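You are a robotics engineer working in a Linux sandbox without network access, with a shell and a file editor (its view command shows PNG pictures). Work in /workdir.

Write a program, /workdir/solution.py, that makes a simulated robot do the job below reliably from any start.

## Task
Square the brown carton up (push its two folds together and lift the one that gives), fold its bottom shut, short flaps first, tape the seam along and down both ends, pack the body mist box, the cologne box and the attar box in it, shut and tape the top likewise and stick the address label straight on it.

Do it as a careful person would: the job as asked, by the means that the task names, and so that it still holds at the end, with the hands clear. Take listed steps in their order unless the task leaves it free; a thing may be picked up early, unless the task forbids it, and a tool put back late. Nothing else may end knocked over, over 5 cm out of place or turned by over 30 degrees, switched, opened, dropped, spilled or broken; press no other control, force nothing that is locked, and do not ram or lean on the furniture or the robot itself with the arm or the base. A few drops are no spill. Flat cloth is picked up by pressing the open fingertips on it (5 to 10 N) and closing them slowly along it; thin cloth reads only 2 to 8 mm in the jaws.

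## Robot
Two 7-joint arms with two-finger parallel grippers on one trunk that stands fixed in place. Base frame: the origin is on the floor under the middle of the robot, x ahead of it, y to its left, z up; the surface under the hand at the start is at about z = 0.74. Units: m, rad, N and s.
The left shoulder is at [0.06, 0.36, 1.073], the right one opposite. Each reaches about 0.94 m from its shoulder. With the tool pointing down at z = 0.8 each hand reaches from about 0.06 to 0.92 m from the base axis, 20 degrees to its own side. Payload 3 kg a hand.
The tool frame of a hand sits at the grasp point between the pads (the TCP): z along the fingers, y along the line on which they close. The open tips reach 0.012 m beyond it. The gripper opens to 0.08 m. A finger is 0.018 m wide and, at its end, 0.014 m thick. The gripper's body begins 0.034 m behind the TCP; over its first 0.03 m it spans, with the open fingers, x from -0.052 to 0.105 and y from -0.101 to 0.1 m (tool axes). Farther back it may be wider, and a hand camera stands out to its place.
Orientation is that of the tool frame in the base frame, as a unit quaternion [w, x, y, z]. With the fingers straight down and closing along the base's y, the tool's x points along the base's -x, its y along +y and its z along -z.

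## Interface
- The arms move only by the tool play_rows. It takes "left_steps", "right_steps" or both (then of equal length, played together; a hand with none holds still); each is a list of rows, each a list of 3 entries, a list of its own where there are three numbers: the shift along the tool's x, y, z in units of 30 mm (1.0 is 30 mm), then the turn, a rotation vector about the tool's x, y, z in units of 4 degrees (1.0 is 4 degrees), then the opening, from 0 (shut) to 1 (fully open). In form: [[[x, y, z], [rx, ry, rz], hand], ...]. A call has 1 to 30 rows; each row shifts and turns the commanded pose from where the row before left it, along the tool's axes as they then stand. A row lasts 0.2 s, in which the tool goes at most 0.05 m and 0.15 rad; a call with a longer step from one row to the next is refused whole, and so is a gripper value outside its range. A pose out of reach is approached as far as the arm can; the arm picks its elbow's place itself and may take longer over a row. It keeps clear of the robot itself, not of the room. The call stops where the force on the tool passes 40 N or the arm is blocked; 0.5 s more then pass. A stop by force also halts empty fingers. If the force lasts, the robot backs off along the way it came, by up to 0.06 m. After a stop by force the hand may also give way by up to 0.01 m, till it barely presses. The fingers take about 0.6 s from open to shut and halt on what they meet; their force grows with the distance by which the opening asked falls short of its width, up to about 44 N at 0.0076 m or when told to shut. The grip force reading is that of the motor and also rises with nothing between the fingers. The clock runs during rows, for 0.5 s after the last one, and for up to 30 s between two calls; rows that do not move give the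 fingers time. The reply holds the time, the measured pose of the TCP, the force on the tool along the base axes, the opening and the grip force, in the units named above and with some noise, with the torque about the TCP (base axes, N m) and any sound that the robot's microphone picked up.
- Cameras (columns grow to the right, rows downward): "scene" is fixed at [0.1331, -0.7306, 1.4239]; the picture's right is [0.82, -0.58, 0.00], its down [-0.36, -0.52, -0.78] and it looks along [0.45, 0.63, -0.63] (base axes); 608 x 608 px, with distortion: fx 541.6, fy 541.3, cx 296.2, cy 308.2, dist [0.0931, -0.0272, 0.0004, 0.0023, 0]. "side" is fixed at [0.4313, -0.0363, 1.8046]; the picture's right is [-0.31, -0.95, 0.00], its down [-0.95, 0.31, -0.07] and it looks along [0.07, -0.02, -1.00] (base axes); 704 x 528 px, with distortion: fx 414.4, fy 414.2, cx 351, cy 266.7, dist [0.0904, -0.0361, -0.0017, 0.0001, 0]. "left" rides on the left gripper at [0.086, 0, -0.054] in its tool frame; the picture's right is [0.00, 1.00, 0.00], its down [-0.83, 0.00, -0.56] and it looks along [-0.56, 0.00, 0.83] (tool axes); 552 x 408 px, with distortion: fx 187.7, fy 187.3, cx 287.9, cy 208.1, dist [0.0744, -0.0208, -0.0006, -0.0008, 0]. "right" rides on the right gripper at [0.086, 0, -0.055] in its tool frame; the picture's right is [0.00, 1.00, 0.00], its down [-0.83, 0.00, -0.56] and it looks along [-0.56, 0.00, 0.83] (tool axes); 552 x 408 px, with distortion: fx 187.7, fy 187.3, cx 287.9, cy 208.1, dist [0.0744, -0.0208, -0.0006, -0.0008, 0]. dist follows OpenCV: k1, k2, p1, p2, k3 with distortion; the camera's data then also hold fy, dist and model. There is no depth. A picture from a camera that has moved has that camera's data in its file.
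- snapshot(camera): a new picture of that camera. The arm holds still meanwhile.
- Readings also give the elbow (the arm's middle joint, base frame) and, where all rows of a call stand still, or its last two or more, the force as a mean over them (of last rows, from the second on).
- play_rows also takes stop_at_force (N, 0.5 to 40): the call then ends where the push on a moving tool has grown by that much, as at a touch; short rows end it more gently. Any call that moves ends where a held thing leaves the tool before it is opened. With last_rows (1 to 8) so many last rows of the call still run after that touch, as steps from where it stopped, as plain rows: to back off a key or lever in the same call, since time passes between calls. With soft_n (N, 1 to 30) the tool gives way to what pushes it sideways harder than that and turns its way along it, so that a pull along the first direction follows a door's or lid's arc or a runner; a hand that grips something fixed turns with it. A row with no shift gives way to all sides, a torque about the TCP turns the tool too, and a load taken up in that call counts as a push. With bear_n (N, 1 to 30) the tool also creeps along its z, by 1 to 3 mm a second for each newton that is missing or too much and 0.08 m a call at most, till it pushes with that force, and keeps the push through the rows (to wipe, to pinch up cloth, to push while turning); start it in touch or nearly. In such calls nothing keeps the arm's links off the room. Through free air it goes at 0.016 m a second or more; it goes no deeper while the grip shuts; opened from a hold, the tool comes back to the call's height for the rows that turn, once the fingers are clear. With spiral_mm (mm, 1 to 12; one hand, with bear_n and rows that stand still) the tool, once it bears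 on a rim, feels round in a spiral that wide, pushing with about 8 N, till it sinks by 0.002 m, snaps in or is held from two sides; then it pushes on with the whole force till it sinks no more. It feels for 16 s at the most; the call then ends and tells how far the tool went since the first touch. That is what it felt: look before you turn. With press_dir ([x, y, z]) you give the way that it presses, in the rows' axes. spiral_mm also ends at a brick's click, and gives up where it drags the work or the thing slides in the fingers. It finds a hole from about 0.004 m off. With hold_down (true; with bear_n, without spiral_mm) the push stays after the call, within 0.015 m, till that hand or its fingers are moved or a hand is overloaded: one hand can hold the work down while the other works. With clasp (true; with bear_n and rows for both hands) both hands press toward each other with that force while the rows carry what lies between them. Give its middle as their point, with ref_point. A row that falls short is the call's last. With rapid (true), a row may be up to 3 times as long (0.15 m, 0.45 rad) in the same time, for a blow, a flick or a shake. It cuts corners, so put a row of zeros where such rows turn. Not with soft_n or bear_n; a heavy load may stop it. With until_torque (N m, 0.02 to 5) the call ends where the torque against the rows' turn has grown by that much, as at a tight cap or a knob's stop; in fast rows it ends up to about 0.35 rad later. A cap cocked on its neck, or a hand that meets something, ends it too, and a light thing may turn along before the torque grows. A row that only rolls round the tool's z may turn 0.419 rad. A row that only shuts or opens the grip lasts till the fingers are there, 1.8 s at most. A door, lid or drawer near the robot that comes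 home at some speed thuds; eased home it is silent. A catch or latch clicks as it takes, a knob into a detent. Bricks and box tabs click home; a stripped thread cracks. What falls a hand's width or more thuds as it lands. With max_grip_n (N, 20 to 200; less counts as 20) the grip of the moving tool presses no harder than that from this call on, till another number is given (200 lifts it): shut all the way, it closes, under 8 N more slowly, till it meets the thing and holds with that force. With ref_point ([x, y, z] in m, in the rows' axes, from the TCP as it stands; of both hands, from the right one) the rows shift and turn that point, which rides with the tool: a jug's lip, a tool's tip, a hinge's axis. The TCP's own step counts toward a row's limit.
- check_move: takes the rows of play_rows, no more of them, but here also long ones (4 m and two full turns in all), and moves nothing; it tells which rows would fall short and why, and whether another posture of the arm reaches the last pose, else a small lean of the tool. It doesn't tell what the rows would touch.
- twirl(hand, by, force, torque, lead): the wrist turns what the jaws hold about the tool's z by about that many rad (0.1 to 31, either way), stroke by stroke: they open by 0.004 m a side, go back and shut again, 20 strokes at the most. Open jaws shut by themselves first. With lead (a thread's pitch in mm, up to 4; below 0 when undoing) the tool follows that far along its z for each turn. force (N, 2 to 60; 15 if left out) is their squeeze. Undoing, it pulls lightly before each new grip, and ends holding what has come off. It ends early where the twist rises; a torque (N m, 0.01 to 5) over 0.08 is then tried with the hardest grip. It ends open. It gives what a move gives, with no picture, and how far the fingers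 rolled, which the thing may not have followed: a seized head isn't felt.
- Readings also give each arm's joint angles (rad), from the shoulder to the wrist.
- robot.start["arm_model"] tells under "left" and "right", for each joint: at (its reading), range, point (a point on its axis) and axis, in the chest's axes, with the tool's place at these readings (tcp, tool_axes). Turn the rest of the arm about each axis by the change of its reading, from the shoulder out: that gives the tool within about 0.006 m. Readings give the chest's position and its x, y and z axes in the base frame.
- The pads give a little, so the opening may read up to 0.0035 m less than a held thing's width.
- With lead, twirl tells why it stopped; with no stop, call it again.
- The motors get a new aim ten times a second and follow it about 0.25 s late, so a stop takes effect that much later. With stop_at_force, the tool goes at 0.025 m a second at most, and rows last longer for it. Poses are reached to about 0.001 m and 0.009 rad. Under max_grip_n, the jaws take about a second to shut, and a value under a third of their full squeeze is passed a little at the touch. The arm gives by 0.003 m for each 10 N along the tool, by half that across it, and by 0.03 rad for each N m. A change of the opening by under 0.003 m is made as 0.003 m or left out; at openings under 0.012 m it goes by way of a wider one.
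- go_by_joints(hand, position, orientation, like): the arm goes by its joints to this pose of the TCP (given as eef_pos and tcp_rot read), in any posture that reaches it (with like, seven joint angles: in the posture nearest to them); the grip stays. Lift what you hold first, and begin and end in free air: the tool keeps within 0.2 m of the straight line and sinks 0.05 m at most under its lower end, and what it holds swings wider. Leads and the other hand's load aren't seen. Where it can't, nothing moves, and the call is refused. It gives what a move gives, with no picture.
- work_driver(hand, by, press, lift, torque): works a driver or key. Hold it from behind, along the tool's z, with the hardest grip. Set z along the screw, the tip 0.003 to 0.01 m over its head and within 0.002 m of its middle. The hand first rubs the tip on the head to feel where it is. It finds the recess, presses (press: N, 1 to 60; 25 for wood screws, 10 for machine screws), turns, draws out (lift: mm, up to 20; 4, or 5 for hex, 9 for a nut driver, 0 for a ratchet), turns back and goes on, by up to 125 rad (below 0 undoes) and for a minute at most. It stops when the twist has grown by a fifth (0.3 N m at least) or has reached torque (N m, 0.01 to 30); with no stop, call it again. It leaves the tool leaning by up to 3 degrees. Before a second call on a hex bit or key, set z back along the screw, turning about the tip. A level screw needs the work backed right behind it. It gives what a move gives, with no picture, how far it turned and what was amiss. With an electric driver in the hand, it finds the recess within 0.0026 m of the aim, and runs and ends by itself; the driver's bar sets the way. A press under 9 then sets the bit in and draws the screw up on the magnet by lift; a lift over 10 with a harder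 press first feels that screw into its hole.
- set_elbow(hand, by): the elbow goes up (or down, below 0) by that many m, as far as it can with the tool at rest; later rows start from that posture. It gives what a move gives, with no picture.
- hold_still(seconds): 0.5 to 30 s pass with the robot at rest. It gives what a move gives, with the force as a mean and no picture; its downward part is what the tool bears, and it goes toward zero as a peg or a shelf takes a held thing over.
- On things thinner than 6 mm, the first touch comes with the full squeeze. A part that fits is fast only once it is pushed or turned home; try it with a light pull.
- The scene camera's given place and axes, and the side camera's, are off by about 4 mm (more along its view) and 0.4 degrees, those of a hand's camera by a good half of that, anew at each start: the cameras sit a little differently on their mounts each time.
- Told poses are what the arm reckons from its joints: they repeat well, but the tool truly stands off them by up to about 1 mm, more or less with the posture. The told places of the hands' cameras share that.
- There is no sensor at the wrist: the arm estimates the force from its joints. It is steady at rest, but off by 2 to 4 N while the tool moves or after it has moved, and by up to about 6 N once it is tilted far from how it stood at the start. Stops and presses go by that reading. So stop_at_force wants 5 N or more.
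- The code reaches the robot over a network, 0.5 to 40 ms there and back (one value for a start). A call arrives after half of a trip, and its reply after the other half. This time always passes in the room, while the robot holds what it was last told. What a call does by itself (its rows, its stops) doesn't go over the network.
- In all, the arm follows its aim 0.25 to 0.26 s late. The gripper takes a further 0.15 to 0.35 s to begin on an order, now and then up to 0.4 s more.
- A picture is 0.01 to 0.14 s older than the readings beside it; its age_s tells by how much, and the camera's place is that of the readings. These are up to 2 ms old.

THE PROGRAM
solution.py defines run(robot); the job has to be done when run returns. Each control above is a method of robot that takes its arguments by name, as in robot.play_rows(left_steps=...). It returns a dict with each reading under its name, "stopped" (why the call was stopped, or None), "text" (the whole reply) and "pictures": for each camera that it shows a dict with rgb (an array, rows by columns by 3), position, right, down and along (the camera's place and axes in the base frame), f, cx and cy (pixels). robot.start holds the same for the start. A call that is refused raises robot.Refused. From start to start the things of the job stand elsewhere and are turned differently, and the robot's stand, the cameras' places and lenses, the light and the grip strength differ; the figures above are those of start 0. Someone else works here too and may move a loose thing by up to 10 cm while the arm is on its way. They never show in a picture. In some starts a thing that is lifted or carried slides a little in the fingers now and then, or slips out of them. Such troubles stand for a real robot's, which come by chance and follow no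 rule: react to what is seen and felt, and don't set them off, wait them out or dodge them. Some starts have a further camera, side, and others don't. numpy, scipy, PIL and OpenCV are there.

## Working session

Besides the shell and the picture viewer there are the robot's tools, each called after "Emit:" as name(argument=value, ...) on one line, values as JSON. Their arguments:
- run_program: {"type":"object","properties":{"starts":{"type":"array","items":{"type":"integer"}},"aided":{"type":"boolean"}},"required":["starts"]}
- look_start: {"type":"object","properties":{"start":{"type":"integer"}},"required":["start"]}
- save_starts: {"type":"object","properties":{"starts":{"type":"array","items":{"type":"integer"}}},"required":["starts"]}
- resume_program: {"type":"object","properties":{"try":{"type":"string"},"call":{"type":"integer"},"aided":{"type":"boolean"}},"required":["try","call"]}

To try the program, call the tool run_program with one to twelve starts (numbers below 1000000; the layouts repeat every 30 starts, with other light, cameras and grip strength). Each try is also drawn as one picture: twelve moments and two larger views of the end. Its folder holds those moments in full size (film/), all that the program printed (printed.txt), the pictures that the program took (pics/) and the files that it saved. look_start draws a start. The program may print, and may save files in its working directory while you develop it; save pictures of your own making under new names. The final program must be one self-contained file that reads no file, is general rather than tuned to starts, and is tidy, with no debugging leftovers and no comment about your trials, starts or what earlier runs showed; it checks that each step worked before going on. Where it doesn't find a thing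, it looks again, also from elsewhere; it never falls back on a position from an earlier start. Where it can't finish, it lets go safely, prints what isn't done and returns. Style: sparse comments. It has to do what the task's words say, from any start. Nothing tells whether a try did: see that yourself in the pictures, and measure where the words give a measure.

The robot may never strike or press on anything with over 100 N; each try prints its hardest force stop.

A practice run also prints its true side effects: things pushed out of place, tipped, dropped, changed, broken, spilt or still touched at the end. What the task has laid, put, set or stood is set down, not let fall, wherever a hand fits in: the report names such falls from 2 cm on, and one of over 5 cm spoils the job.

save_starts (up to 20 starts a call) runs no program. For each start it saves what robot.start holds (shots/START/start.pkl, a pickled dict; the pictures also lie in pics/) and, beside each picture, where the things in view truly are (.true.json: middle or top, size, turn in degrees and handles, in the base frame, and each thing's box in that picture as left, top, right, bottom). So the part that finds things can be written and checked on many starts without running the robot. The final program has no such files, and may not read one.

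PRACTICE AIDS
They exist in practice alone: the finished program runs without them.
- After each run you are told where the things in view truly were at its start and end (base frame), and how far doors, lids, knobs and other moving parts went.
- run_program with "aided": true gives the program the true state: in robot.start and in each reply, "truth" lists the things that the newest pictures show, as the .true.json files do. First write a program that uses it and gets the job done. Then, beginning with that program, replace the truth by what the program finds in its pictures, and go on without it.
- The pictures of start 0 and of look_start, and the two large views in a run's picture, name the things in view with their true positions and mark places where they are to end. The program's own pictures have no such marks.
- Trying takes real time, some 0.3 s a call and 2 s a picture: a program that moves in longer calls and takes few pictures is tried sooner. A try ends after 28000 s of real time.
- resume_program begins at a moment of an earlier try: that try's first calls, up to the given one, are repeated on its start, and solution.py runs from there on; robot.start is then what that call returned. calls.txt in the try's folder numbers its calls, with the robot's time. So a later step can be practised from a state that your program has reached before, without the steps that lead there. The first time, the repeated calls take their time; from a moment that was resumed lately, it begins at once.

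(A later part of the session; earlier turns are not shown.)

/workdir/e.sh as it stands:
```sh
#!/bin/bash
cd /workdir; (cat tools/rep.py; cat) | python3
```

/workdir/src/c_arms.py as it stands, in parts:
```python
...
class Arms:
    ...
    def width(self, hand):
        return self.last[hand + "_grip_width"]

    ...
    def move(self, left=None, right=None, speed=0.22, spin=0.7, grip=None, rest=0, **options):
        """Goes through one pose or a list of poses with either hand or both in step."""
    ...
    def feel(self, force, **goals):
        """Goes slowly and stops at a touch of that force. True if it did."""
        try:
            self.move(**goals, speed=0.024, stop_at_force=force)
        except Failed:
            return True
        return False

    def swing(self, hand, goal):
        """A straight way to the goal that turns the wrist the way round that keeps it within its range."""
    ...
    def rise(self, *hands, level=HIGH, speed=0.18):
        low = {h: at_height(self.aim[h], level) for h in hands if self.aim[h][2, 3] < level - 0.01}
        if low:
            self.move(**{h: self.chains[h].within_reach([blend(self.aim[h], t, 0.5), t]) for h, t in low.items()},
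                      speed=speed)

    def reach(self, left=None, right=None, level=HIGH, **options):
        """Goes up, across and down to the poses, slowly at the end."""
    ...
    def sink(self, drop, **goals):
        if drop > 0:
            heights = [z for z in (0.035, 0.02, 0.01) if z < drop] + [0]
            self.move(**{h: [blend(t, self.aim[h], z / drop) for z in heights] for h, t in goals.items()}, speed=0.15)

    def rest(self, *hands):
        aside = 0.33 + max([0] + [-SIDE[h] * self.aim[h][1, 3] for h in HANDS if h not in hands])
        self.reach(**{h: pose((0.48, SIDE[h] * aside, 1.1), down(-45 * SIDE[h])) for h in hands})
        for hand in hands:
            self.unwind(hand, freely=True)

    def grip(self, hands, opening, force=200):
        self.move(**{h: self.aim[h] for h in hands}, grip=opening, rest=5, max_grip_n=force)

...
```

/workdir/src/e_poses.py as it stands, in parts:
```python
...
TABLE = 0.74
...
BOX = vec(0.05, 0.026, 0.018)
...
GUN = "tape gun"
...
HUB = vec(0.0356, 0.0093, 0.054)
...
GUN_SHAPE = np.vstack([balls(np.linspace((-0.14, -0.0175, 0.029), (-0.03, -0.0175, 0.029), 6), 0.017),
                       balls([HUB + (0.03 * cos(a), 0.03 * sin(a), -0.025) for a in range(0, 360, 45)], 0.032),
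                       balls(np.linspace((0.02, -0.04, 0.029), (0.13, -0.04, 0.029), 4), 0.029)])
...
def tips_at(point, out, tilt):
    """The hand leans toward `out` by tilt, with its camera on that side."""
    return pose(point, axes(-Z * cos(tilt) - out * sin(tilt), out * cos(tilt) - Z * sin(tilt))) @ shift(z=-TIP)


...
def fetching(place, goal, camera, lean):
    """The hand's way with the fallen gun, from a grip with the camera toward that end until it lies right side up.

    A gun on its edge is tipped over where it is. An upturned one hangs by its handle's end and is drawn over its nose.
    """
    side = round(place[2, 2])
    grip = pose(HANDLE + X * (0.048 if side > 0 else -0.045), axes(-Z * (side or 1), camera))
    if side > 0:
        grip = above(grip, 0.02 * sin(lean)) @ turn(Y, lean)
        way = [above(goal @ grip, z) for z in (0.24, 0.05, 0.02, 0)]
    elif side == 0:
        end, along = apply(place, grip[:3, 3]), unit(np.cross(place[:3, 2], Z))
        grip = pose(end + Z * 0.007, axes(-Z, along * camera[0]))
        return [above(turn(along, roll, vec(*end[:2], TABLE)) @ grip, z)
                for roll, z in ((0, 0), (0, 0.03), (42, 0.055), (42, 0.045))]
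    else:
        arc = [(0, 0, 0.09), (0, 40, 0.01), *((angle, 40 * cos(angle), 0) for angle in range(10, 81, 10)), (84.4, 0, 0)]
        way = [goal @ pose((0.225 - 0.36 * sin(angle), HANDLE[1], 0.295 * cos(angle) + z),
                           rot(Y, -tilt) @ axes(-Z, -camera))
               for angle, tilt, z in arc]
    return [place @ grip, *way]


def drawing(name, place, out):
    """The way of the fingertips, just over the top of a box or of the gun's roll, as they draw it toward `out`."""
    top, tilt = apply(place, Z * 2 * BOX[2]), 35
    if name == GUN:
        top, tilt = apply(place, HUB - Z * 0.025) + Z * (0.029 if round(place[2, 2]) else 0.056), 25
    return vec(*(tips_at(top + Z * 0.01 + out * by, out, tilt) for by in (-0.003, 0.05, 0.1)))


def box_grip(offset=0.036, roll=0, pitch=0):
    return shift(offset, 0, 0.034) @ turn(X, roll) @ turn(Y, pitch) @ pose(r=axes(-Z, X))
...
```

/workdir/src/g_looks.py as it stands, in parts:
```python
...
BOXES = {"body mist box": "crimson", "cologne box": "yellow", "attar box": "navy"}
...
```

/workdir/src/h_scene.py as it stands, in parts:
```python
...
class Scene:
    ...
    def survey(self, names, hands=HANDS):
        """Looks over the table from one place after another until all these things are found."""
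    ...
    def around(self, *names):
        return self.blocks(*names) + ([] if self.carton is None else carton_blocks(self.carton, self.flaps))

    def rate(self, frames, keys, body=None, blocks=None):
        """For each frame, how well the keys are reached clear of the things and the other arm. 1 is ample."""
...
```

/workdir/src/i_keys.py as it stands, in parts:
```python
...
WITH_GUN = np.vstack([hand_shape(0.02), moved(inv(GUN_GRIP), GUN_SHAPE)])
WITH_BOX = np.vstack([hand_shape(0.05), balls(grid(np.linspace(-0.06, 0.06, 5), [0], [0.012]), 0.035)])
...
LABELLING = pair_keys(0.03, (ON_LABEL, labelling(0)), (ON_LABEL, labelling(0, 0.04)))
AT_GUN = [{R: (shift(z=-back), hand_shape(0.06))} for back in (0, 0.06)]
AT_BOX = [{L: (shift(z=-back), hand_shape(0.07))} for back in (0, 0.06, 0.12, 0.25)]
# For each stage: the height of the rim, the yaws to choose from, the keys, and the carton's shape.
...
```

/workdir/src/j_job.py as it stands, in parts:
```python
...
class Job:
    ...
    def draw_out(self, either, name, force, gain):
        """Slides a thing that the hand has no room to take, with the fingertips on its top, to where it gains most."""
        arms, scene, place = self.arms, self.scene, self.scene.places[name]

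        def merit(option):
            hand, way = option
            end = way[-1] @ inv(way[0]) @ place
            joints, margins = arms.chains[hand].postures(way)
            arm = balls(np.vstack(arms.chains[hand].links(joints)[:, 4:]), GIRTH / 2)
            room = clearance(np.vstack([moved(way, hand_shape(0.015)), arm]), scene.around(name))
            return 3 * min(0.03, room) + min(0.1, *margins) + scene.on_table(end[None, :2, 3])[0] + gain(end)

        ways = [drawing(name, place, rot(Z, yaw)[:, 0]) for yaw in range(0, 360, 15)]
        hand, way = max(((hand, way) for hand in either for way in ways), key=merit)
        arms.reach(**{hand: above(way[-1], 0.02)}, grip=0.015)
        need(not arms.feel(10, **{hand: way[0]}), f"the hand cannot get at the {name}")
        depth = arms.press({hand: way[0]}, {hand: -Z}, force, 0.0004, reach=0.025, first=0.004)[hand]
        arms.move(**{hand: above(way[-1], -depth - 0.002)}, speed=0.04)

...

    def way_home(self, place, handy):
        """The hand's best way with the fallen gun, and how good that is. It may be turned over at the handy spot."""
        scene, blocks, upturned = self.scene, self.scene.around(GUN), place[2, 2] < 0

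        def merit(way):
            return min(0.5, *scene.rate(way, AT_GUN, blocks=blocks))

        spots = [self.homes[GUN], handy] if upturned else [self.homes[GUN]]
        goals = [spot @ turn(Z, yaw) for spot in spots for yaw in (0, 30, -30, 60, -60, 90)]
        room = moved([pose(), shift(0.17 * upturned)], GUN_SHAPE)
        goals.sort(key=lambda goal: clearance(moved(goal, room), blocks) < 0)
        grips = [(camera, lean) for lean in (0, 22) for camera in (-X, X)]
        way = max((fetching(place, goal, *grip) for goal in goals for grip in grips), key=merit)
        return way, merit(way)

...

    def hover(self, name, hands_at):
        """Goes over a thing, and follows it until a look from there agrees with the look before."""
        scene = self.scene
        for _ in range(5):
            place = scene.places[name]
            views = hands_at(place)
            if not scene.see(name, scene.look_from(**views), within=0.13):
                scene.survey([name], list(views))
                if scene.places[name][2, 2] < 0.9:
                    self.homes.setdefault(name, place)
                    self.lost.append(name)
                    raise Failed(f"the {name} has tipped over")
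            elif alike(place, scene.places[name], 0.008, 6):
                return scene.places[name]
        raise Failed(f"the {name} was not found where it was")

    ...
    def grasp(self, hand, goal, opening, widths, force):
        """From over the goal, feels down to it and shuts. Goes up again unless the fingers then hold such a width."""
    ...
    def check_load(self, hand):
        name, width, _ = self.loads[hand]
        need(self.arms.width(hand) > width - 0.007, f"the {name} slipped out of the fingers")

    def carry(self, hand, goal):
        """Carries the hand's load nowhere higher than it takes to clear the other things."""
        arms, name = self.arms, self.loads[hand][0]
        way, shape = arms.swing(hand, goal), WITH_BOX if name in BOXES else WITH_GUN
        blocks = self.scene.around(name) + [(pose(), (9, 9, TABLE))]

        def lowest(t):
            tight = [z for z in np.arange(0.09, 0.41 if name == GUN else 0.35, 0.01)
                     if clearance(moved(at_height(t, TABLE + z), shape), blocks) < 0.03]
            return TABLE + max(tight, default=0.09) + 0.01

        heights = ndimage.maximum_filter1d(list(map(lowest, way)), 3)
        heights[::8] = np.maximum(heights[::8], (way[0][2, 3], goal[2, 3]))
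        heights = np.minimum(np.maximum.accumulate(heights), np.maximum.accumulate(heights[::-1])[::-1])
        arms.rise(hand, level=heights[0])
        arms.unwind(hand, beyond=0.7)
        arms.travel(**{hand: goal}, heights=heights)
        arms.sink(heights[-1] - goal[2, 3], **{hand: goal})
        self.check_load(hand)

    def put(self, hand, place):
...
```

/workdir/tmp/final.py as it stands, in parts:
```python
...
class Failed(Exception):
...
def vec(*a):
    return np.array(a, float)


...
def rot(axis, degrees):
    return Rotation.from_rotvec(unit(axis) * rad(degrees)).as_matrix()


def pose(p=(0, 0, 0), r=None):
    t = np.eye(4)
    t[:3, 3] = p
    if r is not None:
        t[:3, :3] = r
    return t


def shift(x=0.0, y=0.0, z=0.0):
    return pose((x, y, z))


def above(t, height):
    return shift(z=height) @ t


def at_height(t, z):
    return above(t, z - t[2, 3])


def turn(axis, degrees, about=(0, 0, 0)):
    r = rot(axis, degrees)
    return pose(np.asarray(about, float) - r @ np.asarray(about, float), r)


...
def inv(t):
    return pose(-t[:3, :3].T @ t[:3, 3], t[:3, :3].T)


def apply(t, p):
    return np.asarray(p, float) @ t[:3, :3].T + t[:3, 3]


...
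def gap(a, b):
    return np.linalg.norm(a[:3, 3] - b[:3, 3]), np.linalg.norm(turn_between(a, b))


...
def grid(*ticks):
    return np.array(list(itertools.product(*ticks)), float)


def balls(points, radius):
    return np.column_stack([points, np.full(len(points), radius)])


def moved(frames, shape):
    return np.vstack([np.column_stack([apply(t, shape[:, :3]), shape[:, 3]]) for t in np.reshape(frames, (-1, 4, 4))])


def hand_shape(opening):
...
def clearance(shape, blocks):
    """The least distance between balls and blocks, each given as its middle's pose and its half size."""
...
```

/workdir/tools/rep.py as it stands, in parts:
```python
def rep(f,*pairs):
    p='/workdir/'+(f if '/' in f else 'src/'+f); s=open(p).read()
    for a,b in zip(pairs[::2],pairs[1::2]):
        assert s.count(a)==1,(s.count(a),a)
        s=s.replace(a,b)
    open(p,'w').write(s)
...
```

```bash
cd /workdir; ./e.sh <<'E'
rep('i_keys.py','''AT_GUN = [{R: (shift(z=-back), hand_shape(0.06))} for back in (0, 0.06)]
''','''AT_GUN = {hand: [{hand: (shift(z=-back), hand_shape(0.06))} for back in (0, 0.06)] for hand in HANDS}
HANGING_GUN = balls(np.outer((0.12, 0.18, 0.24), Z), 0.06)
''')
rep('e_poses.py','''def drawing(name, place, out):
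    """The way of the fingertips, just over the top of a box or of the gun's roll, as they draw it toward `out`."""
    top, tilt = apply(place, Z * 2 * BOX[2]), 35
    if name == GUN:
        top, tilt = apply(place, HUB - Z * 0.025) + Z * (0.029 if round(place[2, 2]) else 0.056), 25
    return vec(*(tips_at(top + Z * 0.01 + out * by, out, tilt) for by in (-0.003, 0.05, 0.1)))
''','''def drawing(name, place, out):
    """Ways for the fingertips, just over the top of a box or of the gun's roll, to draw it toward `out`."""
    top, tilt, starts = apply(place, Z * 2 * BOX[2]), 35, [0]
    if name == GUN:
        height, starts = (0.029, [0, 0.04]) if round(place[2, 2]) else (0.056, [0])
        top, tilt = apply(place, HUB - Z * 0.025) + Z * height, 25
    return [vec(*(tips_at(top + Z * 0.01 + out * (start + by), out, tilt) for by in (-0.003, 0.05, 0.1)))
            for start in starts]
''')
rep('j_job.py','''        ways = [drawing(name, place, rot(Z, yaw)[:, 0]) for yaw in range(0, 360, 15)]
''','''        ways = [way for yaw in range(0, 360, 15) for way in drawing(name, place, rot(Z, yaw)[:, 0])]
''')
between('j_job.py','    def way_home(','    def hover(','''    def best_fetch(self, hand, place, spots):
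        """The hand's best way with the fallen gun to one of the spots, and how good that is."""
        scene, blocks = self.scene, self.scene.around(GUN)

        def merit(way):
            return min(0.5, *scene.rate(way, AT_GUN[hand], blocks=blocks))

        goals = [spot @ turn(Z, yaw) for spot in spots for yaw in (0, 30, -30, 60, -60, 90, -90)]
        room = moved([pose(), shift(0.17 * (place[2, 2] < 0))], GUN_SHAPE)
        goals = [goal for goal in goals if clearance(moved(goal, room), blocks) > 0] or goals
        grips = [(camera, lean) for lean in (0, 22) for camera in (-X, X)]
        way = max((fetching(place, goal, *grip) for goal in goals for grip in grips), key=merit)
        return way, merit(way)

    def fetch_gun(self):
        """Brings the fallen gun back to its place, in several goes if it has to be turned or handed across."""
        scene = self.scene
        handy = {L: shift(0.7, 0.15, TABLE), R: shift(max(0.53, scene.near + 0.12), -0.47, TABLE)}
        between = [shift(scene.near + x, y, TABLE) for x, y in grid((0.12, 0.22), (-0.28, -0.2))]

        def gain(end):
            far = min(gap(handy[R], end)[0], gap(handy[L], end)[0] + 0.35)
            return 3 * min(0.02, clearance(moved(end, GUN_SHAPE), scene.around(GUN))) - far

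        for _ in range(12):
            place = scene.places[GUN]
            if np.less(gap(place, self.homes[GUN]), (0.04, 0.25)).all():
                return
            hand = R
            way, score = self.best_fetch(R, place, [self.homes[GUN]] + [handy[R]] * int(place[2, 2] < 0))
            if score < 0.1 and place[1, 3] > -0.1:
                hand, (way, score) = L, self.best_fetch(L, place, between)
            if score < 0.1 and gap(handy[R], place)[0] > 0.07:
                self.draw_out(HANDS, GUN, 12, gain)
            else:
                self.move_gun(hand, place, *way)
            self.arms.rest(*HANDS)
            scene.survey([GUN])
            self.arms.rest(*HANDS)
        raise Failed("the fallen tape gun could not be brought back")

    def move_gun(self, hand, place, grip, *way):
        arms, side = self.arms, round(place[2, 2])
        arms.reach(**{hand: above(grip, 0.05)}, grip=0.08)
        if not self.grasp(hand, grip, 0.07, (0.017, 0.036), 20 if side < 0 else 200):
            return
        gun = HANGING_GUN if side < 0 else moved(inv(grip) @ vec(place, above(place, -0.05)), GUN_SHAPE)
        try:
            arms.rise(hand, level=way[0][2, 3], speed=0.08)
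            if side:
                self.convey(hand, way[0], GUN, np.vstack([hand_shape(0.02), gun]), 0.56)
            arms.move(**{hand: way[:-1]}, speed=0.06)
        finally:
            if arms.width(hand) > 0.015:
                arms.feel(15, **{hand: at_height(arms.aim[hand], way[-1][2, 3])})
            arms.grip([hand], 0.08)

''')
rep('j_job.py','''        """Carries the hand's load nowhere higher than it takes to clear the other things."""
        arms, name = self.arms, self.loads[hand][0]
        way, shape = arms.swing(hand, goal), WITH_BOX if name in BOXES else WITH_GUN
        blocks = self.scene.around(name) + [(pose(), (9, 9, TABLE))]

        def lowest(t):
            tight = [z for z in np.arange(0.09, 0.41 if name == GUN else 0.35, 0.01)
''','''        name = self.loads[hand][0]
        self.convey(hand, goal, name, *((WITH_BOX, 0.35) if name in BOXES else (WITH_GUN, 0.41)))
        self.check_load(hand)

    def convey(self, hand, goal, name, shape, ceiling):
        """Takes a thing to the goal nowhere higher than it takes to clear the other things."""
        arms, way = self.arms, self.arms.swing(hand, goal)
        blocks = self.scene.around(name) + [(pose(), (9, 9, TABLE))]

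        def lowest(t):
            tight = [z for z in np.arange(0.09, ceiling, 0.01)
''','''        arms.sink(heights[-1] - goal[2, 3], **{hand: goal})
        self.check_load(hand)
''','''        arms.sink(heights[-1] - goal[2, 3], **{hand: goal})
''')
rep('e_poses.py','for z in (0.24, 0.05, 0.02, 0)]','for z in (0.07, 0.02, 0)]')
E
sed -n '/def best_fetch/,/def hover/p' src/j_job.py | tail -5; cat tools/stubs.py | cut -c1-170 | head -40; grep -n "def check" -A32 tools/dry.py | cut -c1-220
```

```text
            if arms.width(hand) > 0.015:
                arms.feel(15, **{hand: at_height(arms.aim[hand], way[-1][2, 3])})
            arms.grip([hand], 0.08)

    def hover(self, name, hands_at):
def need(c,t): pass
def _shoot(self,*hands): self.arms.robot.pics+=len(hands); return [None]*len(hands)
def _table(self,p): b=np.uint8(LAYOUT['bare']); self.near,self.left,self.top=LAYOUT['near'],LAYOUT['left'],cv2.fillConvexPoly(b,cv2.convexHull(cv2.findNonZero(b)),1)>0
def _see(self,name,pictures,within=9):
    if name not in self.places: self.places[name]=LAYOUT['places'][name]
    if name=='label': self.places['feeder']=self.places[name]
    return True
Scene.shoot,Scene.see_table,Scene.see=_shoot,_table,_see
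Scene.see_carton=lambda self,p: True
def _press(self,starts,towards,force,give,reach=0.012,first=0.0):
    d=first+force*give; self.move(**starts,speed=0.05); self.move(**{h:pose(towards[h]*d)@starts[h] for h in starts},speed=0.015,rest=4); return {h:d for h in starts}
Arms.press=_press
Job.check_load=lambda *a: None
def _hold(self,start,force): self.arms.move(above(start,-0.003),speed=0.02,rest=12)
Job.hold=_hold
def _rpress(self,p,force):
    self.point=p; self.arms.move(right=self.hand(p,force),speed=0.03,spin=0.25,rest=2); self.arms.heard='rip'+'snap'*(p==CUTTING[2]); return force
Roller.press=_rpress
Scene.still_there=lambda self,n,*h: True
_share=share; share=lambda *a: np.ones(3)
def _taped(self,_f=Scene.is_taped):
    try: _f(self)
    except AttributeError: return True
Scene.is_taped=_taped
def _label(self,frame,_f=Scene.see_label):
    try: _f(self,frame)
    except AttributeError: pass
    self.nl=getattr(self,'nl',0)+1; return None if self.nl==1 else pose()
Scene.see_label=_label
def _grip(self,hands,opening,force=200,_g=Arms.grip):
    w=sys._getframe(1).f_locals.get('widths'); _g(self,hands,w[1]-0.005 if w else opening,force)
Arms.grip=_grip
Job.attempt=lambda self,step: step()

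Scene.between_hands=lambda self,f: True
Scene.gun_sits_right=lambda self: True
64:    def check(s,w,moving,boxes):
65-        P={h:s.parts(h) for h in (L,R)}
66-        def note(k,d):
67-            if d<w.get(k,9): w[k]=d
68-        l=[s.ch[h].links(s.q[h][None])[0] for h in HANDS]; D=cdist(*l); D[:4,:4]=1; note('ARMS',D.min()-GIRTH)
69-        for h in moving:
70-            m=np.minimum(s.q[h]-s.ch[h].low,s.ch[h].high-s.q[h]); note(f'{h[0]}.q{m.argmin()+1}',m.min()/5)
71-            names=np.concatenate([[k]*len(S) for k,S in P[h].items() if k!='base']); A=np.vstack([S for k,S in P[h].items() if k!='base'])
72-            for b,bl in boxes.items():
73-                for F,half in bl:
74-                    q=np.abs(apply(inv(F),A[:,:3]))-half; d=np.linalg.norm(np.maximum(q,0),axis=1)+np.minimum(q.max(1),0)-A[:,3]
75-                    if b in s.touch: d[names=='finger']=1
76-                    if b in s.touch and b in('table','K'): d[names=='GUN']=1
77-                    note(f'{h[0]}.{names[d.argmin()]}-{b}',d.min()+0.004)
78-            o=P[L if h==R else R]; n2=np.concatenate([[k]*len(S) for k,S in o.items()]); B=np.vstack(list(o.values()))
79-            d=cdist(A[:,:3],B[:,:3])-A[:,3:]-B[:,3]; i,j=np.unravel_index(d.argmin(),d.shape); note(f'{h[0]}.{names[i]}~{n2[j]}',d[i,j])
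80-            B=P[h]['base']; d=(cdist(A[:,:3],B[:,:3])-A[:,3:]-B[:,3]).min(1); d[names=='fore']=1; note(f'{h[0]}.{names[d.argmin()]}-own',d.min())
81-    def reply(s,stopped=None):
82-        r={'clock':round(s.clock,1),'stopped':stopped,'text':'','pictures':{}}
83-        for h in (L,R):
84-            r.update({h+'_eef_pos':s.T[h][:3,3].round(5).tolist(),h+'_tcp_rot':np.roll(Rotation.from_matrix(s.T[h][:3,:3]).as_quat(),1).tolist(),h+'_wrist_force':[0,0,0],h+'_finger_force':20,h+'_grip_width':s.w[h],h+'
85-        return r
86-    def play_rows(s,**kw):
87-        hs=[h for h in (L,R) if h+'_steps' in kw]; w={}; n=len(kw[hs[0]+'_steps']); acc=0; tag=s.tag()
88-        s.flaps_move=any(k in tag for k in('fold_','splay:','hold'))and 'measure' not in tag
89-        s.touch={'table','K','flat'} if not any(k in tag for k in('measure','hover','survey')) else set()
90-        if 'take' in tag or 'put' in tag: s.touch|={'tape','body','cologne','attar'}
91-        if 'stick' in tag: s.touch|={'feeder'}
92-        boxes=s.boxes()
93-        if tag.split('.')[1].startswith('settle'): boxes.pop('K')
94-        for i in range(n):
95-            for h in hs:
96-                r=kw[h+'_steps'][i]; T=s.T[h]@pose(np.array(r[0])*0.03,Rotation.from_rotvec(np.radians(np.array(r[1])*4)).as_matrix()); s.w[h]=r[2]*0.08
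```

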